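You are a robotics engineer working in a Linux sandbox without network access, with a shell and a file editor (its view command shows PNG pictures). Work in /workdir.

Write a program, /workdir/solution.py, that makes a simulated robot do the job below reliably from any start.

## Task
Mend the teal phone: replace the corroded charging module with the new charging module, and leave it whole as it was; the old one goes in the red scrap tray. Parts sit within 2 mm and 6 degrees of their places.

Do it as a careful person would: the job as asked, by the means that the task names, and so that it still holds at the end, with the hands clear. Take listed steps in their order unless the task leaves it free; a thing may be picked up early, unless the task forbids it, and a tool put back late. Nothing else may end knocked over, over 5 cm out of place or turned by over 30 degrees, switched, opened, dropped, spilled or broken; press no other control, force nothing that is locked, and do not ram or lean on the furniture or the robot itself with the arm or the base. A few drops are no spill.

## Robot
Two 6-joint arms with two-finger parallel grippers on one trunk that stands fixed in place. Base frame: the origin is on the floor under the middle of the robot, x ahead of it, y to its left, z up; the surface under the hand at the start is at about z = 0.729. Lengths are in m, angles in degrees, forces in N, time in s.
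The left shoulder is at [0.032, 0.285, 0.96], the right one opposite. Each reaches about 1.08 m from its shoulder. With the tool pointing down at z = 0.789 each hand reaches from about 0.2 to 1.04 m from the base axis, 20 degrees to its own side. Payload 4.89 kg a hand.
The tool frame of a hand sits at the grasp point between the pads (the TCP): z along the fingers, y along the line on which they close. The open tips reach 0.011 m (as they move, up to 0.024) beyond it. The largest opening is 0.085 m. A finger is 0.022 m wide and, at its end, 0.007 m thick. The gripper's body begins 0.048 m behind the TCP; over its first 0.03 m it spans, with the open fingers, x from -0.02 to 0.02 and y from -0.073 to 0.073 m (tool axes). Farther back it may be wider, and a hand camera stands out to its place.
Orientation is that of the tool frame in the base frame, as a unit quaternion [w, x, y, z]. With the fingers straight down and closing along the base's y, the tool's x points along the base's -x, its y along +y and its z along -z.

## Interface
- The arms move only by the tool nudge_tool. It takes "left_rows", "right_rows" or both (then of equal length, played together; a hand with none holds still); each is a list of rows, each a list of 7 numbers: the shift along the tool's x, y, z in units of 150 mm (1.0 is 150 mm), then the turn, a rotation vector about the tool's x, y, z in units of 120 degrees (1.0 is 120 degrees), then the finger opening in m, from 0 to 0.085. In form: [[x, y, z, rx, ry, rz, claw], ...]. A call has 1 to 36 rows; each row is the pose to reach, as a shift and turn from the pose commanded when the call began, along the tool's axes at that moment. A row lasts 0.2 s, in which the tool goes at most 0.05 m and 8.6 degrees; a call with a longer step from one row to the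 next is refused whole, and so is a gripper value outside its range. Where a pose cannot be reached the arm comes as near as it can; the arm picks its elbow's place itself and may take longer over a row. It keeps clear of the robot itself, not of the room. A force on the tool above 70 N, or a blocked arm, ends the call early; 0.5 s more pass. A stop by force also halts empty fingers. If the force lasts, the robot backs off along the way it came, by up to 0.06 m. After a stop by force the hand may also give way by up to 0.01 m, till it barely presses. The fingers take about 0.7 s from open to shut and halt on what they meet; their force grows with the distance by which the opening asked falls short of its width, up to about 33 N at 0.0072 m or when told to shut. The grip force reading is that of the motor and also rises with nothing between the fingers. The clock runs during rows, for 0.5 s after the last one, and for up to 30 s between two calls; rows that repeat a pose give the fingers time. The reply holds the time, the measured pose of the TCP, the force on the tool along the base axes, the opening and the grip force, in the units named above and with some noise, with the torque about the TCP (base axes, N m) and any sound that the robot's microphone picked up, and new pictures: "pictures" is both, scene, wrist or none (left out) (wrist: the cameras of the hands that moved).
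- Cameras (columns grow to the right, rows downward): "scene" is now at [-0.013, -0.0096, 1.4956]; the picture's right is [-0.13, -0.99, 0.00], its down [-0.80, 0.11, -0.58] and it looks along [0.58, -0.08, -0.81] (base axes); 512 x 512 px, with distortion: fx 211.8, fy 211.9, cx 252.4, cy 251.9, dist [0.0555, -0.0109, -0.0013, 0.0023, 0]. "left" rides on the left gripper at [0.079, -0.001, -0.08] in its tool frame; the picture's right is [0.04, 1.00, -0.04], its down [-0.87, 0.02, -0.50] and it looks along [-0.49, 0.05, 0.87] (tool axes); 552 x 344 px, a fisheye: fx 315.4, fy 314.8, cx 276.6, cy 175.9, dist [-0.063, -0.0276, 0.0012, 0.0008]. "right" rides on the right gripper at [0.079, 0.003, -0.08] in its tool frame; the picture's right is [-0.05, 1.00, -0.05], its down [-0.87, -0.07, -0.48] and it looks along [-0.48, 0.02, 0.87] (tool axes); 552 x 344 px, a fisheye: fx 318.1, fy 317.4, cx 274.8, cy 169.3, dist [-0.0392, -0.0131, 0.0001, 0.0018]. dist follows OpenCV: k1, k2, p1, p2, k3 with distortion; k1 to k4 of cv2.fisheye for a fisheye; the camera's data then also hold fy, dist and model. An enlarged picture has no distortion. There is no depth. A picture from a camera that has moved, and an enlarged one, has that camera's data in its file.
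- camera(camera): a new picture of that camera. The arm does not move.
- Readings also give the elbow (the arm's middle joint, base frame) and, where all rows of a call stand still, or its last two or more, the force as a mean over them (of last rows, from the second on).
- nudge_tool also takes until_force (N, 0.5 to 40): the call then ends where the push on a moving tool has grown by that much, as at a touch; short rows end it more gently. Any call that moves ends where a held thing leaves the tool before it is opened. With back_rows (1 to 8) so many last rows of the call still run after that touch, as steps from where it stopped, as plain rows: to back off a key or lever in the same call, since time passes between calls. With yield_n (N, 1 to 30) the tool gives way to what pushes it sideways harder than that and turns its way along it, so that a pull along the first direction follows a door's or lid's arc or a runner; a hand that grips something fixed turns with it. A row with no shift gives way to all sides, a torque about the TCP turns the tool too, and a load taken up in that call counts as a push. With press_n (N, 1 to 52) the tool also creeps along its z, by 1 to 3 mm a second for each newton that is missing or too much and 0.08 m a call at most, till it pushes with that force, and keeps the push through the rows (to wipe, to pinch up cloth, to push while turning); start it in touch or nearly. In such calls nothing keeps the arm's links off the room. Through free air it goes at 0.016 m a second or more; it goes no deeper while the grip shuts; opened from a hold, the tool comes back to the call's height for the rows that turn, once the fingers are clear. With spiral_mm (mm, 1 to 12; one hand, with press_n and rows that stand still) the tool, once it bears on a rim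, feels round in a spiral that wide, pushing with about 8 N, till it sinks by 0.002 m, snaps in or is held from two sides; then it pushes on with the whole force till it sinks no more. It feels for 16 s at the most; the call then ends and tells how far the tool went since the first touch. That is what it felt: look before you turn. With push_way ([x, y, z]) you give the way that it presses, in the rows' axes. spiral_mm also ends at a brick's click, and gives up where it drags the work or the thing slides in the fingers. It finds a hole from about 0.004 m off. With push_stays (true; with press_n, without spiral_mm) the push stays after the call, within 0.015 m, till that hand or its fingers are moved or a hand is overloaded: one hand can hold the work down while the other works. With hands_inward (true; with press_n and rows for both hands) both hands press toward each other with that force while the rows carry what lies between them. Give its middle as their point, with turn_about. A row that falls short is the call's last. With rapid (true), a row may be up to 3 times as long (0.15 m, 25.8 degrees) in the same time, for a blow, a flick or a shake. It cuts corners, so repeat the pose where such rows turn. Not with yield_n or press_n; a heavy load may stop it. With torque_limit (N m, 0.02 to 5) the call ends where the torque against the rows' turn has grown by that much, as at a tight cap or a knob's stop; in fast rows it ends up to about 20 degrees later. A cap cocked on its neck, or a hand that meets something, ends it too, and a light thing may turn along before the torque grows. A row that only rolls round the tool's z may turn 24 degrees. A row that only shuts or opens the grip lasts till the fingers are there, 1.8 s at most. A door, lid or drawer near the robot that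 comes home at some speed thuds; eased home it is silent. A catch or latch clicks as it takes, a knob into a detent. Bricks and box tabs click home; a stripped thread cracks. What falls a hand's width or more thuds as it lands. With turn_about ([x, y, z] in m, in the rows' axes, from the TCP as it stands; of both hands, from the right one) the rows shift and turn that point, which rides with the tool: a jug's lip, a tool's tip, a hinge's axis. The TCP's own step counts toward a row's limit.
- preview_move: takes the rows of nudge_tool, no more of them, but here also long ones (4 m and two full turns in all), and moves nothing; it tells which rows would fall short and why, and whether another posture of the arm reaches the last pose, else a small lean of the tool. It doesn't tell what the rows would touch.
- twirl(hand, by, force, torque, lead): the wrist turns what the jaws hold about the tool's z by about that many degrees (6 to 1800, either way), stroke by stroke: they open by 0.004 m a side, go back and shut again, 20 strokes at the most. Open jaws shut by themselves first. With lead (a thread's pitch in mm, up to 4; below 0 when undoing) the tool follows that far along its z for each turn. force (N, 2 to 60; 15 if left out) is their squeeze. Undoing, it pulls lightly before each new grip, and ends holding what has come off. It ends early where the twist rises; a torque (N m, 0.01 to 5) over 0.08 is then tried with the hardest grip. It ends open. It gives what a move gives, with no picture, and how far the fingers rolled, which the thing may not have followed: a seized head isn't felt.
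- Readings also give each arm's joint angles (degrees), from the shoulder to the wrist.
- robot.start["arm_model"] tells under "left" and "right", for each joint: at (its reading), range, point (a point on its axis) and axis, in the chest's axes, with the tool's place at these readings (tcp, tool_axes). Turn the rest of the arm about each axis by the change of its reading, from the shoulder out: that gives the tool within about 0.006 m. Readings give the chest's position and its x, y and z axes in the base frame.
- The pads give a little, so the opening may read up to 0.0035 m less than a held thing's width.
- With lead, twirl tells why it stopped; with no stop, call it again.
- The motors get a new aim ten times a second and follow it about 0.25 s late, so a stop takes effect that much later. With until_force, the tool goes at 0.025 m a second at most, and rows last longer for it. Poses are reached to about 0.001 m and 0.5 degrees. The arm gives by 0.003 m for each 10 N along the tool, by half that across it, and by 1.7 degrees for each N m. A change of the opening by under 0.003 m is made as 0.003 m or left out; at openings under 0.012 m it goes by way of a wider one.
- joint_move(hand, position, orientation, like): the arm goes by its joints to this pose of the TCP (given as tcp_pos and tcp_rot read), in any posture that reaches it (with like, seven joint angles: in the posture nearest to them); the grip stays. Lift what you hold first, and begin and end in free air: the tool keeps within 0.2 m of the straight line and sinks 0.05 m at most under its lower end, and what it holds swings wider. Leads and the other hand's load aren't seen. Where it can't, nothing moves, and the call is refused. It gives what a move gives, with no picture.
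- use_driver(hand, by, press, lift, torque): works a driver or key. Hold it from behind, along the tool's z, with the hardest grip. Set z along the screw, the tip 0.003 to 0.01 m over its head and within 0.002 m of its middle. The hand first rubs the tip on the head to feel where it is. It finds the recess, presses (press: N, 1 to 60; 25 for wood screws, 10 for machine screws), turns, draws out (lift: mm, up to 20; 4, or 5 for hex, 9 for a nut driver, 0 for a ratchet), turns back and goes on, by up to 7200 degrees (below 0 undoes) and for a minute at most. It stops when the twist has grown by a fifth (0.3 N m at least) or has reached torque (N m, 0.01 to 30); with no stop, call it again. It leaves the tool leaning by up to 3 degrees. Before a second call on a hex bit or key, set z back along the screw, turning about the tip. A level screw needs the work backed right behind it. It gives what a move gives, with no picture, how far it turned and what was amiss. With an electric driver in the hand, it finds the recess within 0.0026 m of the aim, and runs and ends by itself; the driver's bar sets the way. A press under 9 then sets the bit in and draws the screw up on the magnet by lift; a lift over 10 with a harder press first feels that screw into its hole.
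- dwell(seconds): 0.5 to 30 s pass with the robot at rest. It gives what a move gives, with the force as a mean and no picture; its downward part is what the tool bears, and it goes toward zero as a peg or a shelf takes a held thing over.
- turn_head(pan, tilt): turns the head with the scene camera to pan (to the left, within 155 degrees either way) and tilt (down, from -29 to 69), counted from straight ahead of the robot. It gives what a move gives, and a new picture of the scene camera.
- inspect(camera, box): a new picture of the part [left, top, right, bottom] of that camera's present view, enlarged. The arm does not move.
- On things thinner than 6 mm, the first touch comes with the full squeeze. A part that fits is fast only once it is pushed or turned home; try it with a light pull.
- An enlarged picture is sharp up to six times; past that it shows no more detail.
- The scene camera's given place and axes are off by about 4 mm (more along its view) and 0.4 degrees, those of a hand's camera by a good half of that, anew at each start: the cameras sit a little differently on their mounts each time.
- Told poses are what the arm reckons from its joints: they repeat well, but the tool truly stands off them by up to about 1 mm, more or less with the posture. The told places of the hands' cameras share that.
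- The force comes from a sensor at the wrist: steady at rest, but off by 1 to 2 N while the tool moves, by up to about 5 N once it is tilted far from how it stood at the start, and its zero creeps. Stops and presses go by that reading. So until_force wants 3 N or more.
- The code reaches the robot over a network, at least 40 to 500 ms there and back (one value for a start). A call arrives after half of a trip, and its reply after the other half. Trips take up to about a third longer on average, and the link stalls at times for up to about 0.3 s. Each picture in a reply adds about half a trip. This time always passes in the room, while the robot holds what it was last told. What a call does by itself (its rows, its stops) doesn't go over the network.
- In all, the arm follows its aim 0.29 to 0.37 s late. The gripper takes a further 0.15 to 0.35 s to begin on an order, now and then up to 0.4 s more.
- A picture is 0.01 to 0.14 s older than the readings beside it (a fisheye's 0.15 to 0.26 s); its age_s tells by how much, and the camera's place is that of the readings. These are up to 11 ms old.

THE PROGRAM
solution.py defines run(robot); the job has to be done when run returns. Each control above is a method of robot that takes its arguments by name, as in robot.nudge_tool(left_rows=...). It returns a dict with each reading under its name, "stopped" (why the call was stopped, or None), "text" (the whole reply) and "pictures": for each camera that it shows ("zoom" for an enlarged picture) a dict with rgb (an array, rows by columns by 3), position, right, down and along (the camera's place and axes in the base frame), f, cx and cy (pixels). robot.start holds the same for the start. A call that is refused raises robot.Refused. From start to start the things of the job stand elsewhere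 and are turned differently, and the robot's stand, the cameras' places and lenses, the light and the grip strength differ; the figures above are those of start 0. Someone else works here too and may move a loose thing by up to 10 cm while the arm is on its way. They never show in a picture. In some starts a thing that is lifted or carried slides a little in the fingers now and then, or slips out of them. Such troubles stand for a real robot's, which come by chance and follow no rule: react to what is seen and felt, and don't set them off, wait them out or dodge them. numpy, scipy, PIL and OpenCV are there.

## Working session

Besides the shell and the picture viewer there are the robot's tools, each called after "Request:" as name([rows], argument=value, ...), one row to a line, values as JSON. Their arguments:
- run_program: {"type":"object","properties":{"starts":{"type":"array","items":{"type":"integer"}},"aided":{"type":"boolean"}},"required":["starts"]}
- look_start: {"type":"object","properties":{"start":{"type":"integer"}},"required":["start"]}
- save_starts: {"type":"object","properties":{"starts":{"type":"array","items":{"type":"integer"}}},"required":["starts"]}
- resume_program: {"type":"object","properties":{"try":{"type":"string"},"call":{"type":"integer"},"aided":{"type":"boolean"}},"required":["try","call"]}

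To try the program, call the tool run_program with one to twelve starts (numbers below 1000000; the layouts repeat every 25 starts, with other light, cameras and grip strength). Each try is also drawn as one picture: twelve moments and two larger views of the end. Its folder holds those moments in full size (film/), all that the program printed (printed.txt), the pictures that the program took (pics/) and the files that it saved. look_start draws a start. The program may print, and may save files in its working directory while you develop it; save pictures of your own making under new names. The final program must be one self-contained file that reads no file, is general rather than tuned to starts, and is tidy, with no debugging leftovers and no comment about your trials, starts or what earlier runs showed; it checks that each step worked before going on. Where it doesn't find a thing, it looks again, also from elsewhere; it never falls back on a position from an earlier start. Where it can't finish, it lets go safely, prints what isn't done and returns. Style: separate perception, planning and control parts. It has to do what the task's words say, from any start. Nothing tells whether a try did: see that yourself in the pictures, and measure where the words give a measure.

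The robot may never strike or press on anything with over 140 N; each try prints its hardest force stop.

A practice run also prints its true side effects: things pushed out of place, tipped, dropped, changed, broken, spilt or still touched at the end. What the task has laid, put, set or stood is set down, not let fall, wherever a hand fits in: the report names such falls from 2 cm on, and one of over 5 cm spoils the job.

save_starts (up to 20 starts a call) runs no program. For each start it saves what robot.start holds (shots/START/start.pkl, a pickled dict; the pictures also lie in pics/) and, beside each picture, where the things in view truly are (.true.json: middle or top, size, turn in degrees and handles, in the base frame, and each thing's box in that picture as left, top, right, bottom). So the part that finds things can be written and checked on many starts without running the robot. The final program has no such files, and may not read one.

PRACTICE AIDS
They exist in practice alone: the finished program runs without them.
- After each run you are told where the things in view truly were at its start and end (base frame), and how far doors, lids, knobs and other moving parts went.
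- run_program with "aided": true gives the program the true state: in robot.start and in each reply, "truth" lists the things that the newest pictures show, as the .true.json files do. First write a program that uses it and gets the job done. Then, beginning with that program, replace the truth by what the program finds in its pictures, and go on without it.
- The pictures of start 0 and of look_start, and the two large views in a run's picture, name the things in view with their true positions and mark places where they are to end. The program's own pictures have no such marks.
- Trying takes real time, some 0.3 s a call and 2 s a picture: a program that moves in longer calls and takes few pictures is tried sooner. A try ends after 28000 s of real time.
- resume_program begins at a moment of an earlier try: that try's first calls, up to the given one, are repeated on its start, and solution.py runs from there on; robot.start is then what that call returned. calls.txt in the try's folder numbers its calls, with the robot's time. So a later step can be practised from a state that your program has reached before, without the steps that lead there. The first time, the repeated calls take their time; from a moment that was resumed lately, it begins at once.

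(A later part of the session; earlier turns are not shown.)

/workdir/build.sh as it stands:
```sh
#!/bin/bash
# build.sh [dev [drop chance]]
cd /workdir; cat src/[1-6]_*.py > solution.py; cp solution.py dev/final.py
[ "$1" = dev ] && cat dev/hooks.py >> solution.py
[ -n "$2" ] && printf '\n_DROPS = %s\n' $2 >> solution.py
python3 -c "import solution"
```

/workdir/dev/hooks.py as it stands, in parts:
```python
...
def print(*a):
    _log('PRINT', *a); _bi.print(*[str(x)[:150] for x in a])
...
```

```bash
cd /workdir && cat src/3_planning.py src/4_control.py
```

```text
# ======================================================================================================
# Planning
# ======================================================================================================

class Bench:
    """What is known about the work place, and the hand poses that follow from it."""

    def __init__(self, phone, scale, shoulder):
        self.phone, self.scale, self.unit, self.shoulder = phone, scale, scale * MM, shoulder
        self.shapes = {part: Shape(part.blocks, scale) for part in OTHER_SIDE}
        self.fitted = {*STACK, OLD_MODULE}
        self.places = {part: self.seat(part) for part in self.fitted}
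        self.misses = Counter()         # failed grasps on each part where it now lies
        self.tray = self.mat_points = self.mat_room = None

    def level(self, height):
        """The z of a nominal height in the phone's frame."""
        return self.phone[2, 3] + height * self.unit

    def seat(self, part):
        return self.phone @ pose(np.array([part.seat[0], 0, part.seat[1]]) * self.unit)

    def note(self, part, place):
        self.places.pop(OTHER_SIDE[part], None)
        self.places[part] = place

    def lies_in_seat(self, part, place, proud=PROUD + 1.0):
        """Whether both ends of a part are over its seat, and no higher than given (mm)."""
        x, y = self.shapes[part].half
        ends = np.array([[x, 0, 0], [-x, 0, 0], [0, y, 0], [0, -y, 0]])
        off = (apply(inv(self.seat(part)) @ place, ends) - ends) / MM
        return np.abs(off[:, :2]).max() < 1.3 and off[:, 2].mean() < proud and off[:, 2].max() < proud + 0.8

    def over_phone(self, place):
        return outside(place[:3, 3], self.phone, np.multiply(PHONE_HALF, self.unit)) < 0

    def others(self, part):
        """The phone and all parts but one, each as a pose and a half size."""
        return [(self.seat(COVER), np.multiply(PHONE_HALF, self.unit)),
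                *((place, self.shapes[other].half) for other, place in self.places.items()
                  if other not in (part, OTHER_SIDE[part]))]

    def holds(self, part, place):
        """The ways to take a part at a place, first those in which the fingers close level."""
        holds = part.holds if self.lies_in_seat(part, place) else part.holds + part.spare_holds
        return sorted(holds, key=lambda hold: max(abs((place @ pose(yaw=hold.yaw))[2, 1]), 0.15))

    def hold(self, part, place):
        """How to take a part at a place: anew after each miss."""
        holds = self.holds(part, place)
        return holds[self.misses[part] % len(holds)]

    def hemmed_in(self, part):
        """Whether a part outside the phone has been missed in every hold."""
        place = self.places[part]
        return self.misses[part] >= len(self.holds(part, place)) and not self.over_phone(place)

    def hold_spots(self, part):
        place = self.places[part]
        return [place @ pose(np.array([*at, 0]) * self.unit) for at in {hold.at for hold in part.relay}]

    def ways_out(self, part, spots):
        """Level poses at some spots with x pointing into the open, best first; by choice across a spot's own x."""
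        things = [*self.others(part), (self.phone, np.multiply(HOLDER_PLATE.half, self.unit))]

        def merit(way):
            end = apply(way, (RAKE_STROKE, 0, 0))
            to_rim = np.inf if self.tray is None else abs(outside(end, self.tray, np.multiply(TRAY_HALF, MM)))
            room = min(0.04, to_rim, *(outside(end, *thing) for thing in things))
            return room + 0.025 * abs(way[:3, 0] @ spots[0][:3, 1])

        ways = [levelled(spot) @ pose(yaw=turn) for spot in spots for turn in (90, -90, 0, 180)]
        return sorted(ways, key=merit, reverse=True)

    def width(self, hold):
        return hold.width * self.unit

    def grasp(self, hold, place):
        """The hand's pose for a hold on a part at a place."""
        tips = place @ pose(np.array([*hold.at, -hold.depth]) * self.unit, hold.yaw)
        return tips @ pose((0, 0, finger_reach(self.width(hold))))

    def takeover(self, underside, place, given):
        """How to take a part from a hand that has the given hold on its underside: hold, hand pose and part pose."""
        hold = OTHER_SIDE[underside].relay[1 - underside.relay.index(given)]
        hold = replace(hold, depth=hold.depth + 3, play=14)
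        place = place @ pose((0, 0, -self.shapes[underside].height), roll=180)
        grasp = self.grasp(hold, place)
        return hold, grasp if -110 < yaw_of(grasp) < 70 else grasp @ pose(yaw=180), place

    def hover(self, hold, place, height):
        """An upright hand pose over the grasp, no lower than clears everything on the bench."""
        above = raised(levelled(self.grasp(hold, place)), height)
        return at_height(above, max(above[2, 3], self.travel_level))

    @property
    def travel_level(self):
        return self.level(COVER.seat[1] + 8) + finger_reach(0)

    def carry_level(self, part):
        """The z at which a carried part's top goes: low, but with its underside above the open phone."""
        return self.level(SPEAKER.seat[1] + 5) + self.shapes[part].height

    def resting_levels(self, part):
        """The heights at which the top of a loose part may lie."""
        return [self.level(height) + self.shapes[part].height
                for height in (MAT_LEVEL, BOARD_LEVEL + 4, HOLDER_PLATE.top, OLD_MODULE.seat[1])]

    def within_reach(self, place):
        """Whether the hand gets to a place and has room there; the leaflet stands behind the phone."""
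        return apart(place, pose(self.shoulder)) < 0.9 and place[0, 3] < self.phone[0, 3] + 0.14

    def room_beside(self, place, radius):
        return np.linalg.norm(self.mat_points[:, :2] - place[:2, 3], axis=1) - radius

    def keep_off(self, place):
        """Note that something lies on the mat at a place."""
        self.mat_room = np.minimum(self.mat_room, self.room_beside(place, 0.04))

    def parking(self, part, yaw):
        """A place on the bare mat, near the phone and clear of the other parts."""
        points = self.mat_points
        needed = self.shapes[part].radius + 0.025
        room = np.min([self.mat_room] + [self.room_beside(place, self.shapes[other].radius + 0.005)
                                         for other, place in self.places.items() if other != part], axis=0)
        stretch = np.linalg.norm(points[:, :2] - self.shoulder[:2], axis=1)
        cost = np.linalg.norm(points[:, :2] - self.phone[:2, 3], axis=1) + 0.2 * stretch
        usable = (room > needed) & (stretch > 0.35) & (stretch < 0.82) & (points[:, 0] < self.phone[0, 3])
        if not usable.any():
            raise Setback(f"no free place on the mat for the {part.name}")
        x, y, _ = points[usable][cost[usable].argmin()]
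        return pose((x, y, self.level(MAT_LEVEL) + self.shapes[part].height), yaw_of(self.phone) + yaw)

    def scrap_place(self, grip):
        """Where the old module goes in the tray, with the fingers opening along the tray's length."""
        yaw = wrap(2 * (yaw_of(self.tray) + 90)) / 2 + yaw_of(grip)
        z = self.level(BOARD_LEVEL + TRAY_FLOOR) + self.shapes[OLD_MODULE].height
        return pose((*self.tray[:2, 3], z), yaw)

    def at_tray_height(self, place):
        return self.level(MAT_LEVEL + TRAY_FLOOR + 2) < place[2, 3] < self.level(BOARD_LEVEL + TRAY_HEIGHT)

    def within_tray(self, place):
        return self.tray is not None and outside(place[:3, 3], self.tray, np.multiply(TRAY_HALF, MM)) < -0.012


# Hand poses in the phone's frame that show the holder's screws from several sides.
SURVEY_STATIONS = (pose((0.035, 0, 0.125), pitch=-18), pose((0, 0.025, 0.105), yaw=70), pose((-0.055, 0, 0.060)),
                   pose((0, -0.025, 0.105), yaw=-70), pose((0.100, 0, 0.065)))

RESTS = {"left": pose((0.42, 0.46, 1.08)), "right": pose((0.58, -0.30, 1.06))}      # out of the head camera's way
OFFER = pose((0.50, -0.02, 0.99), yaw=45, pitch=-70)        # the right hand, holding a part out to the left
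RAKE_STROKE = 0.035


def interpolate(start, goal, pace):
    """Poses along a straight move, none farther from the last than a row allows."""
    change = untwist(inv(start) @ goal)
    count = int(np.ceil(max(np.linalg.norm(change[:3]) / pace, np.degrees(np.linalg.norm(change[3:])) / 8, 1) - 1e-6))
    return [start @ twist(change * (i + 1) / count) for i in range(count)]


# ======================================================================================================
# Control
# ======================================================================================================

class Hand:
    """One arm and its gripper. Poses are of the grasp point: x away from the hand camera, z up the fingers."""

    TOOL_AXES = np.diag([-1.0, 1.0, -1.0, 1.0])
    TOUCH = 3.5                 # N
    SIDE_GIVE = 0.15 * MM       # per newton
    WRIST_RANGE = 160           # degrees either way
    WRIST_OFFSET = 0.133        # inward from the plane of the arm
    BACK_OFF = pose((0, 0, 0.07))

    def __init__(self, robot, side):
        self.robot, self.side = robot, side
        self.sounds = ""
        self.loaded = self.swung = False
        self._read(robot.start)
        self.aim = self.pose
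        self.opening = min(self.width, MAX_OPENING)
        self.shoulder = np.add(robot.start["chest position"], robot.start["arm_model"][side]["point"][0])

    def _read(self, reply):
        w, x, y, z = reply[f"{self.side}_tcp_rot"]
        tool = twist(np.r_[reply[f"{self.side}_tcp_pos"], Rotation.from_quat([x, y, z, w]).as_rotvec()])
        self.pose = tool @ self.TOOL_AXES
        self.width = reply[f"{self.side}_gripper_width"]
        self.force = np.array(reply[f"{self.side}_wrist_force"])
        self.sounds += " ".join(line for line in reply["text"].splitlines() if line.startswith("heard"))

    def _play(self, poses, **options):
        """Send poses as rows; returns why the arm stopped early, or None."""
        for first in range(0, len(poses), 36):
            batch, start = poses[first:first + 36], self.aim
            changes = [untwist(self.TOOL_AXES @ inv(start) @ goal @ self.TOOL_AXES) for goal in batch]
            rows = [np.r_[change[:3] / 0.15, np.degrees(change[3:]) / 120, self.opening].tolist() for change in changes]
            reply = ask(self.robot, "nudge_tool", **{f"{self.side}_rows": rows}, **options)
            self._read(reply)
            self.aim = self.pose if "as far as the arm can" in reply["text"] else batch[-1]
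            if reply["stopped"]:
                self.aim = self.pose
                if "row's line" in reply["stopped"]:
                    way = batch[-1][:3, 3] - start[:3, 3]
                    self.aim = shifted(start, way * ((self.pose - start)[:3, 3] @ way) / (way @ way + 1e-12))
                return reply["stopped"]
        return None

    def move(self, *goals, pace=0.03, settle=1):
        poses = []
        for start, goal in zip((self.aim, *goals), goals):
            poses += interpolate(start, goal, pace)
        stopped = self._play(poses + poses[-1:] * settle)
        if stopped and "left the tool" in stopped and not self.loaded:
            # Empty fingers that spring back after a hard push feel to the robot like a lost load.
            stopped = self._play(interpolate(self.aim, goals[0], pace))
            if not stopped and goals[1:]:
                self.move(*goals[1:], pace=pace, settle=settle)
        if stopped:
            raise Setback(stopped)

    def feel(self, goal, pace=1.0 * MM):
        """Creep toward a pose; returns whether something was touched: that is, felt twice in one place."""
        last = None
        while stopped := self._play(interpolate(self.aim, goal, pace) + [goal], until_force=self.TOUCH):
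            if "as was asked" not in stopped:
                raise Setback(stopped)
            if last is not None and np.linalg.norm((self.pose - last)[:3, 3]) < 0.7 * MM:
                return True
            last = self.pose
        return False

    def drag(self, goal):
        """From a touch, slide toward a pose with the fingertips bearing lightly on what is under them."""
        stopped = self._play(interpolate(self.aim, goal, 1.5 * MM), press_n=4, until_force=12)
        self.aim = self.pose
        if stopped and "as was asked" not in stopped:
            raise Setback(stopped)

    def wrist_turn(self, goal):
        """How far from the middle of its range the wrist stands at a pose."""
        x, y, _ = goal[:3, 3] - self.shoulder
        inward = np.arcsin(min(self.WRIST_OFFSET / np.hypot(x, y), 1)) * np.sign(self.shoulder[1])
        return wrap(yaw_of(goal) - np.degrees(np.arctan2(y, x) + inward))

    def can_turn_to(self, goal):
        return abs(self.wrist_turn(goal)) < self.WRIST_RANGE

    def travel(self, goal, level, opening=None, pace=0.03):
        """Rise to a level, cross over with the wrist turning the way that is open to it, and go to the goal."""
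        level = max(level, min(self.aim[2, 3], goal[2, 3]))
        start, end = (at_height(place, max(level, place[2, 3])) for place in (self.aim, goal))
        if opening is not None:
            if self.aim[2, 3] < level - 2 * MM:
                self.move(start, settle=0)
            self.opening = min(opening, MAX_OPENING)
        way = [start, end, goal]
        turn = self.wrist_turn(end) - self.wrist_turn(start)
        if abs(turn) > 120:
            way.insert(1, pose((start[:3, 3] + end[:3, 3]) / 2, yaw_of(start) + turn / 2))
        self.move(*way, pace=pace, settle=1 if abs(self.opening - self.width) < 0.01 else 4)
        # Rows count from the robot's own aim, which stops leave uncertain; in free air the pose shows it.
        drift = untwist(inv(self.aim) @ self.pose)
        slight = np.linalg.norm(drift[:3]) < 4 * MM and np.linalg.norm(drift[3:]) < np.radians(3)
        self.aim = self.aim @ twist(0.4 * drift) if slight else self.pose

    def swing_toward(self, goal, opening=None):
        """Go upright to a place short of a strongly tilted pose, and swing the fingers toward it there."""
        short = goal @ self.BACK_OFF
        self.travel(levelled(short), short[2, 3], opening)
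        self.swung = True
        self.move(short)

    def point_down(self):
        if self.swung:
            back = self.aim @ self.BACK_OFF
            self.move(back, levelled(back), pace=0.02)
            self.swung = False

    def withdraw(self):
        self.point_down()
        self.travel(RESTS[self.side], max(self.aim[2, 3], 0.86))

    def set_fingers(self, opening):
        self.opening = float(np.clip(opening, 0, MAX_OPENING))
        self.move(self.aim, settle=2)

    @property
    def squeezes(self):
        return self.width > self.opening + 1.5 * MM

    def holds(self, width):
        return self.squeezes and abs(self.width - width) < 2 * MM

    def close_on(self, width, squeeze):
        self.set_fingers(width - MM)        # fingers that shut hard at once ride up on whatever they stand on
        self.set_fingers(width - squeeze)
        self.loaded = self.holds(width)
        return self.loaded

    def open_to(self, opening):
        self.loaded = False
        self.set_fingers(opening)

    def press(self, most):
        """Push straight down ever harder, from a touch, till something snaps or the force is reached."""
        start, rest = self.aim, self.force
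        for _ in range(14):
            push = self.force - rest
            if "snap" in self.sounds or push[2] > most:
                break
            self.move(shifted(self.aim, (*push[:2] * self.SIDE_GIVE, -2.0 * MM)), pace=2.0 * MM)
        self.move(raised(start, 2 * MM), pace=3 * MM)
```

```bash
cd /workdir && cat src/6_job.py
```

```text
# ======================================================================================================
# The job
# ======================================================================================================

ATTEMPTS = 12
SQUEEZE = 5.0 * MM          # how far the opening asked falls short of a held part's width
HARD_SQUEEZE = 8.0 * MM


class Repair:
    def __init__(self, robot):
        self.hand, self.helper = Hand(robot, "right"), Hand(robot, "left")
        self.scout = Scout(robot, self.hand)
        self.bench = None
        self.held = self.hold = None        # the part in the fingers, and how it was taken
        self.grip = None                    # its pose in the hand's frame
        self.stubborn = set()               # fitted parts that a gentle grip has not pulled free
        self.rakes = 0                      # since a part was last picked up; each goes another way

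    # ---- handling parts

    def grasp(self, part):
        """Close the fingers on the sides of a part."""
        bench, hand, place = self.bench, self.hand, self.bench.places[part]
        hold = bench.hold(part, place)
        width, grasp = bench.width(hold), bench.grasp(hold, place)
        if not hand.can_turn_to(grasp):
            grasp = grasp @ pose(yaw=180)
        bench.misses[part] += 1
        above = grasp @ pose((0, 0, (hold.depth + 3) * MM))
        hand.travel(at_height(above, max(above[2, 3], bench.travel_level)), bench.travel_level, width + hold.play * MM)
        if not hand.feel(above, pace=4 * MM):
            hand.feel(grasp, pace=1.5 * MM)
        if (inv(grasp) @ hand.pose)[2, 3] > 0.55 * hold.depth * MM:
            raise Setback(f"the fingers do not get down beside the {part.name}")
        if not hand.close_on(width, HARD_SQUEEZE if part in self.stubborn else SQUEEZE):
            raise Setback(f"the fingers did not close on the {part.name}")
        self.held, self.hold, self.grip = part, hold, inv(hand.pose) @ place

    def pull(self):
        """Draw the held part straight up out of its snap fit."""
        part, hand = self.held, self.hand
        stroke = 0.026 if part in self.stubborn else 0.016
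        self.stubborn.add(part)
        hand.sounds = ""
        try:
            hand.move(raised(hand.aim, stroke), pace=3 * MM)
        finally:
            if "pop" in hand.sounds:
                self.bench.fitted.remove(part)
                self.stubborn.remove(part)
        if part in self.bench.fitted:
            raise Setback(f"the {part.name} did not come free")

    def pick(self, part):
        self.grasp(part)
        if part in self.bench.fitted:
            self.pull()
        else:
            self.hand.move(raised(self.hand.aim, 0.008), pace=3 * MM, settle=0)
        self.bench.misses[part] = self.rakes = 0

    def check_grip(self):
        """See how the held part now sits between the fingers."""
        if not self.hand.holds(self.bench.width(self.hold)):
            raise Setback(f"the {self.held.name} has left the fingers")
        grip = self.scout.in_fingers(self.held, self.grip)
        if grip is None:
            raise Setback(f"the {self.held.name} has shifted in the fingers")
        self.grip = grip

    def carry(self, target):
        """Bring the held part over a place, level and just high enough."""
        level = self.bench.carry_level(self.held)
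        start, goal = (at_height(levelled(place), level) @ inv(self.grip)
                       for place in (self.hand.aim @ self.grip, target))
        if tilt_of(inv(self.hand.aim) @ start) > 3:
            self.hand.move(at_height(self.hand.aim, start[2, 3]), start, pace=0.012, settle=0)
        self.hand.travel(goal, goal[2, 3], pace=0.022)

    def lower(self, target):
        """Lower the held part till it rests; returns how far above the place that is."""
        hand, goal = self.hand, target @ inv(self.grip)
        hand.move(at_height(goal, hand.aim[2, 3]), pace=0.012, settle=0)
        if not hand.feel(raised(goal, 4 * MM), pace=3.5 * MM) and not hand.feel(raised(goal, -12 * MM)):
            raise Setback(f"the {self.held.name} found no rest")
        return hand.pose[2, 3] - goal[2, 3]

    def release(self):
        bench, part, hand = self.bench, self.held, self.hand
        bench.note(part, bench.seat(part) if part in bench.fitted else hand.pose @ self.grip)
        self.held = None
        hand.open_to(bench.width(self.hold) + min(self.hold.play, 6) * MM)
        hand.move(at_height(hand.aim, max(bench.travel_level, hand.aim[2, 3] + 0.012)), pace=0.012, settle=0)

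    def park(self, checked=True):
        """Lay the held part on the bare mat, as near to the phone's way round as a quarter turn of the wrist allows."""
        yaw = yaw_of(self.grip) - np.clip(yaw_of(self.grip), -90, 90)
        spot = self.bench.parking(self.held, yaw)
        self.carry(spot)
        if checked:
            self.check_grip()
        if self.lower(spot) > 3 * MM and checked:
            self.bench.keep_off(spot)
            raise Setback("something lies on the mat where the part was to go")
        self.release()

    def hand_over(self):
        """Pass the part that is held by its underside to the other hand, which takes it by its face."""
        bench, giver, taker = self.bench, self.hand, self.helper
        hold, grasp, place = bench.takeover(self.held, OFFER @ self.grip, self.hold)
        giver.withdraw()
        taker.swing_toward(grasp, bench.width(hold) + hold.play * MM)
        giver.swing_toward(OFFER)
        giver.move(OFFER)
        taker.move(grasp @ pose((0, 0, 0.02)))
        if taker.feel(grasp, pace=2 * MM) or not taker.close_on(bench.width(hold), SQUEEZE):
            raise Setback(f"the other hand did not get hold of the {self.held.name}")
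        opening = bench.width(self.hold) + hold.play * MM
        self.hand, self.held, self.hold, self.grip = taker, OTHER_SIDE[self.held], hold, inv(taker.pose) @ place
        giver.open_to(opening)

    def turn_over(self, underside):
        """Lay a part that lies on its face on the mat, face up."""
        giver, taker = self.hand, self.helper
        self.pick(underside)
        try:
            self.hand_over()
        finally:
            with suppress(Setback):
                if self.hand is giver:
                    taker.open_to(taker.width + 0.012)
            giver.withdraw()
            with suppress(Setback):
                if self.hand is taker:
                    self.let_go()
            self.hand = giver
            taker.withdraw()

    def rake(self, part, spots):
        """Draw a part into the open by one of some spots on it; one that stands on edge is laid flat by that."""
        bench, hand = self.bench, self.hand
        way = bench.ways_out(part, spots)[self.rakes % 3]
        self.rakes += 1
        start = at_height(way @ pose((-3 * MM, 0, 0)), bench.travel_level + 0.02)
        hand.travel(start @ pose(yaw=180 * (abs(hand.wrist_turn(start)) > 90)), start[2, 3], opening=0)
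        for _ in range(3):
            if hand.feel(at_height(hand.aim, bench.level(MAT_LEVEL - 4) + finger_reach(0)), pace=2 * MM):
                hand.drag(shifted(hand.aim, way[:3, 0] * RAKE_STROKE / 3))
        hand.move(at_height(hand.aim, start[2, 3]), pace=0.012)

    def bring_to_hand(self, part):
        """Locate a part, raking it out if it cannot be taken as it lies; returns the side of it that is up."""
        try:
            side = self.scout.locate(part)
            if not self.bench.hemmed_in(side):
                return side
            self.bench.misses[side] = 0
            self.rake(side, self.bench.hold_spots(side))
        except Stray as stray:
            self.rake(part, [stray.place])
        return self.scout.locate(part)

    def find(self, part):
        """Where a part lies, after turning it over if it has fallen on its face."""
        if self.bring_to_hand(part) != part:
            self.turn_over(UNDERSIDES[part])
            if self.scout.locate(part) != part:
                raise Setback(f"the {part.name} still lies on its face")
        return self.bench.places[part]

    def let_go(self):
        """After a setback: lay down what is still held, or note where it was lost, and lift the hand clear."""
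        hand = self.hand
        hand.point_down()
        if self.held and hand.squeezes:
            try:
                hand.move(hand.pose)
                if self.held not in self.bench.fitted:
                    self.park(checked=False)
            except Setback:
                if self.held and hand.squeezes:
                    hand.feel(at_height(hand.aim, self.bench.level(MAT_LEVEL)), pace=2 * MM)
        if self.held:
            self.release()
        elif not self.bench or hand.aim[2, 3] < self.bench.travel_level - MM:
            hand.set_fingers(hand.width + 6 * MM if hand.squeezes else hand.opening)
            hand.move(raised(hand.pose, 0.02), pace=0.012)

    def feel_top(self, home):
        """How far above its fitted height the fingertips meet a part."""
        self.hand.feel(raised(home, -4 * MM))
        return self.hand.pose[2, 3] - home[2, 3]

    def press_home(self, part):
        """Press a part that lies in its seat till it snaps; returns whether it is felt to have gone down."""
        bench, hand = self.bench, self.hand
        opening = part.press_opening * bench.unit
        home = bench.seat(part) @ pose((0, 0, finger_reach(opening)), part.press_yaw)
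        hand.travel(raised(home, 6 * MM), bench.travel_level, opening)
        hand.sounds = ""
        proud = self.feel_top(home)
        if proud < (PROUD + 1.5) * MM:
            hand.press(most=48)
            proud = self.feel_top(home)
        hand.move(at_height(home, bench.travel_level), settle=0)
        if "snap" in hand.sounds or abs(proud) < 0.5 * MM:
            bench.fitted.add(part)
            bench.places[part] = bench.seat(part)
        return part in bench.fitted and abs(proud) < PROUD * MM

    # ---- the steps

    def survey(self):
        self.helper.withdraw()
        self.bench = self.scout.survey()

    def take_out(self, part):
        self.find(part)
        self.pick(part)
        self.park()

    def scrap(self, part):
        """Lay a part in the scrap tray, unless it is seen to lie there."""
        bench, scout = self.bench, self.scout
        side = self.bring_to_hand(part)
        if scout.lies_in_tray(side):
            return
        if bench.tray is None:
            scout.look_over_bench()
            side = scout.locate(part)
        self.pick(side)
        for _ in range(3):
            expected = bench.tray
            self.carry(bench.scrap_place(self.grip))
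            if not scout.tray_below(expected):
                raise Setback("the scrap tray is no longer where it stood")
            if apart(bench.tray, expected) < 0.012:
                break
        self.check_grip()
        if self.lower(bench.scrap_place(self.grip)) > 6 * MM:
            bench.tray = None
            raise Setback("the corroded module does not get down into the tray")
        self.release()
        if not scout.lies_in_tray(scout.locate(part)):
            raise Setback("the corroded module is not in the tray")

    def put_in(self, part):
        """Lay a part in its seat and press it home; a hold that has no room in the phone is changed on the mat."""
        bench = self.bench
        if not bench.lies_in_seat(part, self.find(part)):
            self.pick(part)
            if self.hold not in part.holds or abs(yaw_of(self.grip)) > 135:
                self.park()
                self.find(part)
                self.pick(part)
            self.carry(bench.seat(part))
            self.check_grip()
            if tilt_of(self.grip) > 6:
                raise Setback(f"the {part.name} has tipped in the fingers")
            if self.lower(raised(bench.seat(part), PROUD * MM)) > 2.5 * MM:
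                raise Setback(f"the {part.name} does not get down into its seat")
            self.release()
            if not bench.lies_in_seat(part, self.find(part)):
                raise Setback(f"the {part.name} does not lie in its seat")
        if not self.press_home(part):
            self.find(part)
            self.pick(part)
            raise Setback(f"the {part.name} did not snap home")

    def steps(self):
        """Each step in words, with the method that does it and its arguments."""
        return [("find the phone", self.survey),
                ("find the bare mat and the scrap tray", self.scout.look_over_bench),
                *[(f"take out the {part.name}", self.take_out, part) for part in STACK[::-1]],
                ("put the corroded module in the scrap tray", self.scrap, OLD_MODULE),
                *[(f"fit the {part.name}", self.put_in, part) for part in (NEW_MODULE, *STACK)],
                ("see that the corroded module lies in the scrap tray", self.scrap, OLD_MODULE)]

    def persist(self, step, *arguments):
        """Do a step, starting it afresh after each setback."""
        for attempts_left in reversed(range(ATTEMPTS)):
            try:
                return step(*arguments)
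            except Setback as setback:
                if not attempts_left:
                    raise
                print(f"Trying again: {setback}")
            with suppress(Setback):
                self.let_go()


def run(robot):
    repair = Repair(robot)
    remaining = repair.steps()
    while remaining:
        _, step, *arguments = remaining[0]
        try:
            repair.persist(step, *arguments)
        except Setback as setback:
            # Once the corroded module is out, the phone can be built up first; the last step comes back to it.
            if step != repair.scrap or OLD_MODULE in repair.bench.fitted or len(remaining) == 1:
                print(f"Stopped: {setback}. Not done: {'; '.join(name for name, *_ in remaining)}.")
                break
        remaining.pop(0)
    else:
        print("The phone is mended and the corroded module lies in the scrap tray.")
    with suppress(Setback):
        repair.let_go()
        repair.hand.withdraw()
```

```bash
cd /workdir && ls runs | tail -12; head -50 runs/035*103*/log.txt | cut -c1-170; cat dev/replay.py; cat dev/resume.py | head -40
```

```text
034_start83
034_start84
035_start100
035_start101
035_start102
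035_start103
035_start104
035_start105
035_start106
035_start107
035_start108
035_start109
  1   3.4     mvL   tip (420.0 459.9 1068.9 | 0.0 0.0 0.0) err [0.  0.1 0.1] w 85.1/85.0 g 0 f [ 0.5  0.1 -0.3] 
  2   5.6     mv   tip (580.5 -299.9 1049.1 | 0.0 0.0 0.0) err [-0.5 -0.1 -0.1] w 85.1/85.0 g 0 f [-0.1  0.3  0.1] 
  4   6.8   search  1 score 0.53 (696.3 32.4 757.0 | 10.0 0.0 0.0)
  4   6.8   search  1 score 0.53 (696.6 35.7 757.0 | 10.0 0.0 0.0)
  4   6.8   balance scene [1.04 0.99 0.97] light 152
  5  13.0     mv   tip (737.6 40.7 859.3 | 10.1 -17.9 0.2) err [ 0.47 -0.79 -0.4 ] w 12.2/12.0 g 0 f [-0.4 -0.5  0.4] 
  6  13.0   search  2 score 0.20 (708.6 16.5 733.0 | 11.0 0.0 0.0)
  6  13.0   search  2 score 0.24 (706.4 19.6 739.0 | 11.0 0.0 0.0)
  6  13.0   search  2 score 0.28 (700.6 22.7 745.0 | 10.0 0.0 0.0)
  6  13.0   search  2 score 0.30 (698.5 22.1 751.0 | 9.0 0.0 0.0)
  6  13.0   search  2 score 0.29 (696.3 21.6 757.0 | 9.0 0.0 0.0)
  6  13.0   search  2 score 0.26 (690.5 21.1 763.0 | 9.0 0.0 0.0)
  6  13.0   search  2 score 0.27 (695.6 24.1 769.0 | 9.0 0.0 0.0)
  6  13.0   search  2 score 0.24 (693.4 23.6 775.0 | 9.0 0.0 0.0)
  6  13.0   search  2 score 0.22 (687.6 23.1 781.0 | 7.0 0.0 0.0)
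  6  13.0   balance right [1.05 0.98 0.96] light 115
  6  13.0   no screw 2 [781.91   9.93 751.  ]
  6  13.0   no screw 2 [774.06  59.51 751.  ]
  7  16.7     mv   tip (694.3 47.4 831.7 | 79.0 -0.2 0.0) err [ 0.26 -0.48  0.  ] w 12.2/12.0 g 0 f [0.  0.2 0. ] 
  8  16.7   survey 4 (688.7 26.9 755.2 | 8.7 0.0 0.0) scale 1.0013 cam (-0.1 -0.0 0.0 | -0.0 -0.1 -0.1) miss 0.021
  9  20.2     mv   tip (634.5 18.2 791.3 | 8.9 -0.2 -0.0) err [-0.11  0.31 -0.42] w 12.2/12.0 g 0 f [ 0.2  0.5 -0.2] 
 10  20.2   no screw 4 [612.8  -10.21 755.18]
 10  20.2   no screw 4 [605.17  39.47 755.18]
 10  20.2   survey 4 (688.5 26.8 755.6 | 8.7 0.0 0.0) scale 0.9994 cam (-0.0 -0.0 -0.0 | -0.0 -0.1 -0.1) miss 0.021
 11  23.6     mv   tip (692.7 1.7 836.2 | -61.2 0.1 -0.1) err [-0.37  0.39  0.07] w 12.2/12.0 g 0 f [-0.2  0.7 -0.4] 
 12  23.6   no screw 5 [612.83 -10.2  755.57]
 12  23.6   no screw 5 [605.21  39.39 755.57]
 12  23.6   no screw 5 [771.87  14.21 755.57]
 12  23.6   no screw 5 [764.25  63.8  755.57]
 12  23.6   survey 4 (688.5 26.8 755.6 | 8.7 0.0 0.0) scale 0.9991 cam (0.0 -0.0 -0.0 | -0.0 -0.1 -0.1) miss 0.021
 13  27.1     mv   tip (787.2 41.6 795.9 | 8.7 0.3 -0.3) err [0.08 0.16 0.42] w 12.2/12.0 g 0 f [-0.3  0.2  0.1] 
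 14  27.1   survey 6 (689.2 19.0 764.2 | 8.7 0.0 0.0) scale 0.9502 cam (-2.0 -4.0 -1.5 | 0.0 -0.1 0.0) miss 0.023
 14  27.1 PRINT Trying again: the holder's screws were not seen clearly
 14  27.1  -let_go
 15  28.7     mv   tip (787.3 41.6 795.9 | 8.7 0.3 -0.3) err [-0.05  0.09  0.25] w 12.2/12.0 g 0 f [-0.3  0.3  0.1] 
 16  30.1     mv   tip (787.6 41.6 815.9 | 8.7 0.3 -0.3) err [-0.3 -0.   0. ] w 12.2/12.0 g 0 f [-0.1  0.5 -0.3] 
 17  31.7     mvL   tip (419.9 460.3 1069.0 | 0.0 0.0 0.0) err [ 0.1 -0.3  0. ] w 85.1/85.0 g 0 f [0.1 0.3 0. ] 
 18  36.1     mv   tip (579.1 -299.4 1034.8 | -0.2 0.1 0.2) err [ 0.9 -0.5  0.9] w 12.2/12.0 g 0 f [-0.2  0.3 -0.2] 
 20  37.3   search  7 score 0.53 (696.3 32.4 757.0 | 10.0 0.0 0.0)
 20  37.3   search  7 score 0.52 (696.6 35.7 757.0 | 10.0 0.0 0.0)
 20  37.3   balance scene [1.04 0.99 0.97] light 153
 21  41.9     mv   tip (737.9 39.8 858.1 | 10.1 -18.1 -0.2) err [ 0.37 -0.09  0.8 ] w 12.2/12.0 g 0 f [-0.7 -0.7  0.3] 
 22  41.9   search  8 score 0.20 (712.3 16.5 733.0 | 11.0 0.0 0.0)
 22  41.9   search  8 score 0.24 (706.5 19.6 739.0 | 11.0 0.0 0.0)
 22  41.9   search  8 score 0.28 (700.7 22.7 745.0 | 9.0 0.0 0.0)
 22  41.9   search  8 score 0.31 (698.5 22.1 751.0 | 8.0 0.0 0.0)
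 22  41.9   search  8 score 0.29 (692.7 21.6 757.0 | 8.0 0.0 0.0)
 22  41.9   search  8 score 0.27 (690.5 21.1 763.0 | 9.0 0.0 0.0)
 22  41.9   search  8 score 0.28 (695.5 24.1 769.0 | 9.0 0.0 0.0)
 22  41.9   search  8 score 0.25 (693.4 23.6 775.0 | 9.0 0.0 0.0)
"""Offline replay of a recorded run: cases(run) -> list of fit/search inputs usable with the current source."""
import pickle, glob, sys, os, importlib.util, numpy as np, cv2, tempfile
from PIL import Image
np.set_printoptions(precision=2, suppress=True, linewidth=220)
def module(path, name='m'):
    spec = importlib.util.spec_from_file_location(name, path); m = importlib.util.module_from_spec(spec); sys.modules[name] = m; spec.loader.exec_module(m); return m
class End(BaseException): pass
class Fake:
    class Refused(Exception): pass
    def __init__(s, run):
        st, s.calls = pickle.load(open(run + '/calls.pkl', 'rb')); s.i = 0
        s.zooms = sorted(glob.glob(run + '/pics/*_zoom.png'), key=lambda f: int(os.path.basename(f).split('_')[0])); s.z = 0
        s.start = s.fill(st)
    def fill(s, r):
        r = dict(r); r['pictures'] = {k: dict(v) for k, v in r['pictures'].items()}
        for k, p in r['pictures'].items():
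            if k == 'zoom':
                p['file'] = s.zooms[s.z]; p['rgb'] = np.array(Image.open(s.zooms[s.z]).convert('RGB')); s.z += 1
            else: p['rgb'] = np.zeros(p['rgb'], np.uint8)
        return r
    def __getattr__(s, n):
        def f(**k):
            if s.i >= len(s.calls): raise End()
            m, _, r = s.calls[s.i]; s.i += 1
            assert m == n, (m, n, s.i)
            if isinstance(r, str): raise s.Refused(r)
            return s.fill(r)
        return f
def cases(run):
    run = os.path.abspath(run); cache = run + '/cases.pkl'
    if os.path.exists(cache): return pickle.load(open(cache, 'rb'))
    m = module(run + '/solution.py', 'old'); out = []; m._DROPS = 0
    init = m.View.__init__
    def vinit(v, picture, camera, *a, **k):
        init(v, picture, camera, *a, **k); v.pic = {k: x for k, x in picture.items() if k != 'rgb'}
        v.handstate = (camera.hand.pose, camera.hand.width) if camera.hand else None
    m.View.__init__ = vinit
    vd = lambda v: dict(pic=v.pic, hand=v.handstate, correction=v.camera.correction.copy(), balance=v.camera.balance.copy(), id=v.id, cam=v.camera.name)
    def rec(name):
        old = getattr(m, name)
        def new(views, *a, **k):
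            r = old(views, *a, **k); b = m._S['rep'].bench
            p = m._name(a[0]) if isinstance(a[0], m.Shape) else None
            t = m._S['truth'].get(m._TN[p.name]) if p else None
            fr = sys._getframe(1); callers = []
            while fr is not None: callers.append(fr.f_code.co_name); fr = fr.f_back
            out.append(dict(kind=name, run=os.path.basename(run), call=m._S['call'], views=[vd(v) for v in (views if isinstance(views, list) else [views])], part=p.name if p else None,
                            args=[x for x in a if not isinstance(x, m.Shape)], kw=k, scale=b.scale if b else None, phone=b.phone if b else None, callers=[c for c in callers if c not in ('new', '<genexpr>', '<listcomp>')][:4],
                            truth=t[0] if t else None, fresh=bool(t) and t[1] == m._S['call'], alltruth={k: v[0] for k, v in m._S['truth'].items()},
                            pose=getattr(r, 'pose', None), score=getattr(r, 'score', None)))
            return r
        setattr(m, name, new)
    for n in ('fit', 'search', 'find_tray', 'find_screw', 'find_free_mat'):
        if hasattr(m, n): rec(n)
    cwd = os.getcwd(); os.chdir(tempfile.mkdtemp()); so = sys.stdout; sys.stdout = open(os.devnull, 'w')
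    try: m._run(m._Robot(Fake(run)))
    except End: pass
    finally: os.chdir(cwd); sys.stdout = so
    pickle.dump(out, open(cache, 'wb')); return out
class O: pass
def view(m, d):
    cam = O(); cam.correction, cam.balance, cam.hand, cam.name = d['correction'], d['balance'], None, d['cam']
    if d['hand']: cam.hand = O(); cam.hand.pose, cam.hand.width = d['hand']
    v = m.View(dict(d['pic'], rgb=np.array(Image.open(d['pic']['file']).convert('RGB'))), cam); v.id = d['id']; v.file = d['pic']['file']; return v
def part(m, name): return next(p for p in m.OTHER_SIDE if p.name == name)
def ps(T):
    from scipy.spatial.transform import Rotation
    return '(%5.1f %5.1f %5.1f |%5.1f %4.1f %4.1f)' % (*(T[:3, 3] * 1000), *Rotation.from_matrix(T[:3, :3]).as_euler('ZYX', degrees=True))
def draw(m, v, shape, poses, k=1):
    im = np.array(Image.open(v.file).convert('RGB')); im = cv2.resize(im, None, fx=k, fy=k)
    for T, c in zip(poses, ((0, 255, 0), (255, 0, 255), (0, 255, 255))):
        for p in v.project(m.apply(T, shape.points)): cv2.circle(im, tuple(int(x) for x in ((p + .5) * k - .5) * 16), 24, c, -1, cv2.LINE_AA, 4)
    return im
"""resume.py [-n steps] run:call ... [script.py] : build a dev solution.py that goes on from any of these logged calls (script defines go(rep))"""
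import sys, base64, zlib, subprocess, re; sys.path.insert(0,'/workdir/dev')
from replay import *
def state(run,N):
    run='/workdir/runs/'+run; cache=run+'/state%d.pkl'%N
    drops=sum(int(l.split()[0])<N for l in open(run+'/log.txt') if '  DROP' in l); print(os.path.basename(run),'real call',N+drops)
    if os.path.exists(cache): return pickle.load(open(cache,'rb'))
    m=module(run+'/solution.py','old'); m._DROPS=0; f=Fake(run); f.calls=f.calls[:N]; lens=f.start['pictures']
    cur=[0]; old=m.Repair.persist
    def persist(s,*a): old(s,*a); cur[0]+=1
    m.Repair.persist=persist
    last={}; play=m.Hand._play
    def _play(h,*a,**k):
        r=play(h,*a,**k); last[h.side]=h.opening; return r
    m.Hand._play=_play
    pics=[]; init=m.View.__init__; seen=[]; fp=m.Scout.find_phone
    def vinit(v,p,c): init(v,p,c); c.name=='scene' and pics.append((p,v))
    m.View.__init__=vinit
    m.Scout.find_phone=lambda s:(seen.append(fp(s)),seen[-1])[1]
    cwd=os.getcwd(); os.chdir(tempfile.mkdtemp()); so=sys.stdout; sys.stdout=open(os.devnull,'w')
    try: m._run(m._Robot(f))
    except End: pass
    os.chdir(cwd); sys.stdout=so; r=m._S['rep']; b=r.bench; sc=r.scout; v=pics[0][1]
    scorr=sc.scene.correction if isinstance(seen[0],tuple) else m.pose((b.phone[:3,3]-v.slide(seen[0][:3,3],b.phone[2,3]))@v.told[:3,:3])
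    keep=b.mat_room>0.03
    st=dict(step=cur[0],phone=b.phone,scale=b.scale,places={p.name:v for p,v in b.places.items()},fitted=[p.name for p in b.fitted],tray=b.tray,mat=(b.mat_points[keep].astype('f4'),b.mat_room[keep].astype('f4')),
      corr=sc.wrist.correction,scorr=scorr,first=pics[1][0],bal=(sc.wrist.balance,sc.scene.balance),mount=(sc.wrist.mount,sc.scene.mount),held=r.held and r.held.name,grip=r.grip,hold=getattr(r,'hold',None) and r.hold.__dict__,aim=r.hand.aim,opening=last['right'],lens=lens,time=m._S['t'])
    print(' step',cur[0],r.steps()[cur[0]][0],'held',st['held']); pickle.dump(st,open(cache,'wb')); return st
A=sys.argv[1:]; n=99
if A[0]=='-n': n=int(A[1]); A=A[2:]
S=[state(a.split(':')[0],int(a.split(':')[1])) for a in A if ':' in a]
subprocess.run(['./build.sh','dev'])
with open('solution.py','a') as o:
    o.write('\n_STATE=%r\n_NSTEPS=%d\n'%(base64.b64encode(zlib.compress(pickle.dumps(S))),n))
    o.write(open('dev/resume_tail.py').read())
    if A[-1].endswith('.py'): o.write(open(A[-1]).read()+'\nRepair.steps=lambda s:[("go",lambda: go(s))]\nATTEMPTS=1\n')
```

```bash
cd /workdir && cat > dev/surv_stats.py <<'E'
import glob,re,os
seen={}
for r in sorted(glob.glob('runs/0*')):
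    f=r+'/log.txt'
    if not os.path.exists(f): continue
    L=open(f).read(); s=re.findall(r'survey (\d+) \((\S+) (\S+) (\S+) \| (\S+).*?scale (\S+) cam \((.*?)\) miss (\S+)',L); t=re.findall(r'touch_off (\S+)',L)
    if not s: continue
    seen[int(r.split('start')[1])]=(r,s,t)
for k,(r,s,t) in sorted(seen.items()):
    s=s[:5]
    print(r[5:],[x[0] for x in s],'z',[x[3] for x in s[:2]],s[-1][1:],t[:1])
E
python3 dev/surv_stats.py
```

```text
018_start0 ['4', '6', '9', '11'] z ['755.1', '755.4'] ('610.3', '39.0', '755.7', '-17.6', '1.0021', '2.2 -1.1 -0.8 | -0.0 -0.3 -0.0', '0.039') ['1.42']
016_start1 ['4', '6', '10', '12'] z ['763.2', '767.1'] ('671.0', '-45.6', '767.2', '-0.0', '0.9824', '-1.5 0.9 0.3 | 0.1 0.2 -0.3', '0.068') ['-5.08']
018_start2 ['4', '6', '10', '12'] z ['748.7', '750.9'] ('656.4', '53.8', '749.2', '12.2', '1.0014', '-1.9 -0.4 -0.4 | -0.3 -0.1 0.3', '0.046') ['2.35']
018_start3 ['4', '6', '9', '11'] z ['757.2', '767.5'] ('689.8', '18.3', '768.8', '8.7', '0.9404', '-0.4 -0.9 -0.6 | 0.1 0.3 -0.1', '0.040') ['-3.94']
018_start4 ['4', '6', '10', '12'] z ['759.4', '764.8'] ('610.9', '41.9', '765.3', '17.7', '0.9685', '0.0 -1.2 -0.8 | 0.1 0.1 -0.0', '0.025') ['-1.93']
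018_start5 ['4', '6', '10', '12'] z ['738.4', '748.2'] ('728.8', '-86.6', '747.8', '14.8', '0.9515', '-0.4 -2.6 -1.4 | -0.1 -0.1 -0.2', '0.037') ['-0.45']
018_start6 ['4', '6', '10', '12'] z ['754.8', '751.0'] ('629.9', '29.6', '751.1', '15.1', '1.0224', '0.8 -0.4 -0.5 | 0.3 0.3 -0.0', '0.043') ['1.68']
016_start7 ['4', '6', '10', '12'] z ['747.5', '749.8'] ('643.1', '-35.8', '751.1', '-12.2', '0.9872', '-1.8 0.7 0.0 | 0.1 0.2 -0.0', '0.032') ['0.70']
018_start8 ['4', '6', '10', '12'] z ['750.4', '753.5'] ('676.5', '-54.1', '754.9', '14.0', '0.9785', '0.9 0.5 0.3 | 0.0 -0.3 0.0', '0.042') ['-2.62']
018_start9 ['4', '6', '10', '12'] z ['749.5', '754.0'] ('640.7', '72.9', '755.2', '-1.6', '0.9725', '-2.3 2.1 0.9 | 0.0 0.4 -0.1', '0.032') ['-0.85']
020_start25 ['4', '6', '10', '12'] z ['754.4', '755.2'] ('609.8', '38.7', '755.2', '-17.5', '0.9999', '-0.9 -2.1 -1.4 | 0.2 -0.1 -0.1', '0.037') ['1.47']
020_start26 ['4', '6', '10', '12'] z ['762.5', '764.8'] ('671.5', '-45.2', '765.7', '0.1', '0.9831', '-0.5 -0.3 -0.3 | 0.0 -0.2 -0.1', '0.028') ['-3.27']
020_start27 ['4', '6', '10', '12'] z ['750.0', '750.8'] ('656.0', '53.5', '751.0', '12.1', '0.9980', '-0.2 -1.7 -0.8 | -0.2 0.0 0.2', '0.023') ['0.44']
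020_start28 ['4', '6', '10', '12'] z ['754.4', '766.2'] ('690.3', '18.9', '766.2', '8.6', '0.9413', '-0.6 0.1 -0.3 | 0.0 -0.0 -0.3', '0.052') ['-0.71']
020_start31 ['4', '6', '9', '11'] z ['758.7', '755.4'] ('631.1', '29.5', '754.8', '14.9', '1.0220', '0.9 -1.2 -0.7 | 0.0 0.1 -0.1', '0.051') ['-0.55']
020_start32 ['4', '6', '10', '12'] z ['745.6', '749.4'] ('643.8', '-36.3', '748.6', '-12.3', '0.9862', '-1.9 -1.9 -0.9 | 0.2 0.5 0.1', '0.034') ['2.68']
025_start50 ['4', '6', '8', '10'] z ['761.0', '760.4'] ('609.8', '38.5', '761.6', '-17.5', '1.0002', '-2.2 0.3 0.1 | -0.0 0.3 -0.2', '0.038') ['-4.80']
025_start51 ['4', '6', '10', '12'] z ['759.1', '762.7'] ('670.4', '-44.9', '763.1', '0.1', '0.9806', '-0.5 -2.1 -1.0 | 0.1 -0.0 0.0', '0.025') ['-1.35']
025_start52 ['4', '6', '10', '12'] z ['746.8', '747.3'] ('656.0', '53.0', '747.0', '12.2', '0.9986', '-2.2 -3.7 -1.7 | 0.2 -0.1 0.1', '0.035') ['4.29']
025_start53 ['4', '6', '10', '12'] z ['752.0', '762.5'] ('689.1', '18.7', '764.0', '8.7', '0.9395', '0.1 -1.9 -1.4 | -0.2 0.1 -0.0', '0.066') ['0.24']
025_start54 ['4', '8', '10'] z ['760.7', '760.7'] ('610.7', '43.3', '760.4', '17.7', '0.9662', '-1.1 -3.0 -1.0 | 0.0 0.1 -0.0', '0.024') ['2.75']
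025_start55 ['4', '6', '10', '12'] z ['739.6', '748.8'] ('729.7', '-86.9', '749.4', '14.8', '0.9500', '0.5 -0.7 -0.5 | 0.2 -0.0 0.1', '0.022') ['-1.80']
025_start56 ['4', '6', '10', '12'] z ['758.5', '753.9'] ('630.6', '30.6', '754.6', '15.1', '1.0219', '-0.7 -1.0 -0.6 | -0.1 0.3 -0.0', '0.034') ['0.21']
025_start57 ['4', '6', '10', '12'] z ['751.3', '753.1'] ('643.7', '-35.8', '754.4', '-12.1', '0.9855', '1.2 1.2 0.5 | -0.1 -0.0 0.2', '0.056') ['-2.60']
025_start58 ['3', '5', '9', '11'] z ['745.7', '750.7'] ('675.7', '-53.4', '750.6', '14.3', '0.9769', '0.2 -1.9 -0.6 | -0.0 0.2 -0.2', '0.027') ['1.05']
025_start59 ['4', '6', '10', '12'] z ['750.4', '754.9'] ('639.7', '74.1', '756.7', '-1.5', '0.9707', '0.3 1.5 0.7 | 0.1 0.3 -0.3', '0.040') ['-3.11']
034_start75 ['4', '6', '10', '12'] z ['757.3', '757.7'] ('609.9', '38.8', '758.4', '-17.4', '0.9989', '-2.4 1.4 0.6 | -0.0 0.2 -0.2', '0.029') ['-1.46']
034_start76 ['4', '6', '10', '12'] z ['755.2', '759.7'] ('670.8', '-45.2', '759.1', '0.2', '0.9828', '-0.7 -1.1 -0.6 | -0.1 0.3 -0.2', '0.034') ['2.91']
034_start77 ['4', '6', '10', '12'] z ['744.5', '746.2'] ('655.3', '54.6', '745.2', '12.2', '0.9968', '1.6 -4.3 -1.4 | 0.0 -0.1 0.0', '0.028') ['5.21']
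034_start78 ['4', '6', '10', '12'] z ['756.8', '767.8'] ('690.2', '19.0', '768.1', '8.7', '0.9387', '0.0 -0.5 -0.1 | 0.0 0.6 -0.2', '0.048') ['-2.39']
034_start79 ['4', '6', '10', '12'] z ['757.0', '762.4'] ('610.1', '43.2', '762.9', '17.8', '0.9684', '-0.2 0.4 -0.0 | 0.2 0.1 0.0', '0.040') ['-0.31']
034_start80 ['4', '6', '10', '12'] z ['739.9', '747.7'] ('730.2', '-86.8', '749.8', '14.7', '0.9485', '-1.3 -0.8 -0.6 | 0.1 0.2 -0.3', '0.032') ['-1.77']
034_start81 ['4', '6', '10', '12'] z ['759.4', '756.2'] ('630.3', '29.1', '756.6', '15.1', '1.0217', '-2.3 -1.0 -1.6 | -0.1 0.3 0.3', '0.042') ['-2.42']
034_start82 ['4', '6', '10', '12'] z ['749.2', '751.6'] ('644.1', '-35.9', '752.3', '-12.2', '0.9861', '-1.3 -0.9 -0.3 | 0.0 0.1 -0.1', '0.037') ['-0.57']
034_start83 ['6', '8', '12', '14'] z ['748.9', '749.1'] ('675.5', '-52.7', '751.8', '14.3', '0.9777', '-0.5 0.8 -2.3 | -0.3 0.2 -0.1', '0.046') ['-0.47']
034_start84 ['4', '6', '10', '12'] z ['748.4', '753.2'] ('639.5', '73.6', '754.4', '-1.7', '0.9701', '0.6 2.2 0.8 | 0.1 0.1 0.1', '0.035') ['-1.29']
035_start100 ['4', '6', '10', '12'] z ['758.1', '757.9'] ('609.8', '38.7', '757.8', '-17.4', '1.0007', '-1.2 -3.5 -1.7 | -0.3 0.2 -0.1', '0.035') ['-0.71']
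035_start101 ['4', '6', '10', '12'] z ['761.9', '765.0'] ('671.2', '-45.6', '765.5', '0.0', '0.9831', '-1.0 -0.1 -0.3 | -0.2 0.2 -0.3', '0.037') ['-3.20']
035_start102 ['4', '6', '10', '12'] z ['751.5', '752.4'] ('656.2', '53.3', '751.5', '12.2', '1.0002', '0.7 0.1 0.1 | -0.0 0.0 -0.0', '0.030') ['0.14']
035_start103 ['4', '4', '4', '6', '4'] z ['755.2', '755.6'] ('689.0', '26.9', '755.0', '8.7', '1.0017', '-0.1 -0.0 0.0 | -0.0 -0.0 -0.1', '0.017') []
035_start104 ['4', '6', '10', '12'] z ['760.4', '764.5'] ('610.4', '43.5', '766.0', '17.8', '0.9700', '0.7 -0.1 -0.1 | -0.0 0.2 0.2', '0.044') ['-2.89']
035_start105 ['4', '6', '10', '12'] z ['739.3', '747.8'] ('729.3', '-86.4', '748.4', '14.9', '0.9523', '0.4 -1.5 -0.9 | -0.4 -0.2 -0.1', '0.034') ['-0.63']
035_start106 ['4', '6', '10', '12'] z ['756.1', '752.2'] ('630.5', '29.9', '752.7', '15.0', '1.0222', '-1.8 -0.2 -0.3 | 0.1 0.3 -0.2', '0.032') ['1.64']
035_start107 ['4', '6', '9', '11'] z ['749.5', '752.7'] ('643.7', '-36.0', '752.9', '-12.2', '0.9858', '-0.7 -1.1 -0.8 | -0.0 -0.0 -0.1', '0.030') ['-1.39']
035_start108 ['4', '6', '10', '12'] z ['748.6', '752.4'] ('675.3', '-53.8', '752.4', '14.3', '0.9784', '0.2 -0.9 -0.4 | 0.1 0.5 -0.0', '0.035') ['-0.39']
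035_start109 ['4', '6', '10', '12'] z ['748.5', '754.1'] ('639.7', '74.1', '754.9', '-1.6', '0.9718', '0.6 -0.0 -0.2 | -0.1 0.0 -0.1', '0.016') ['-1.23']
```

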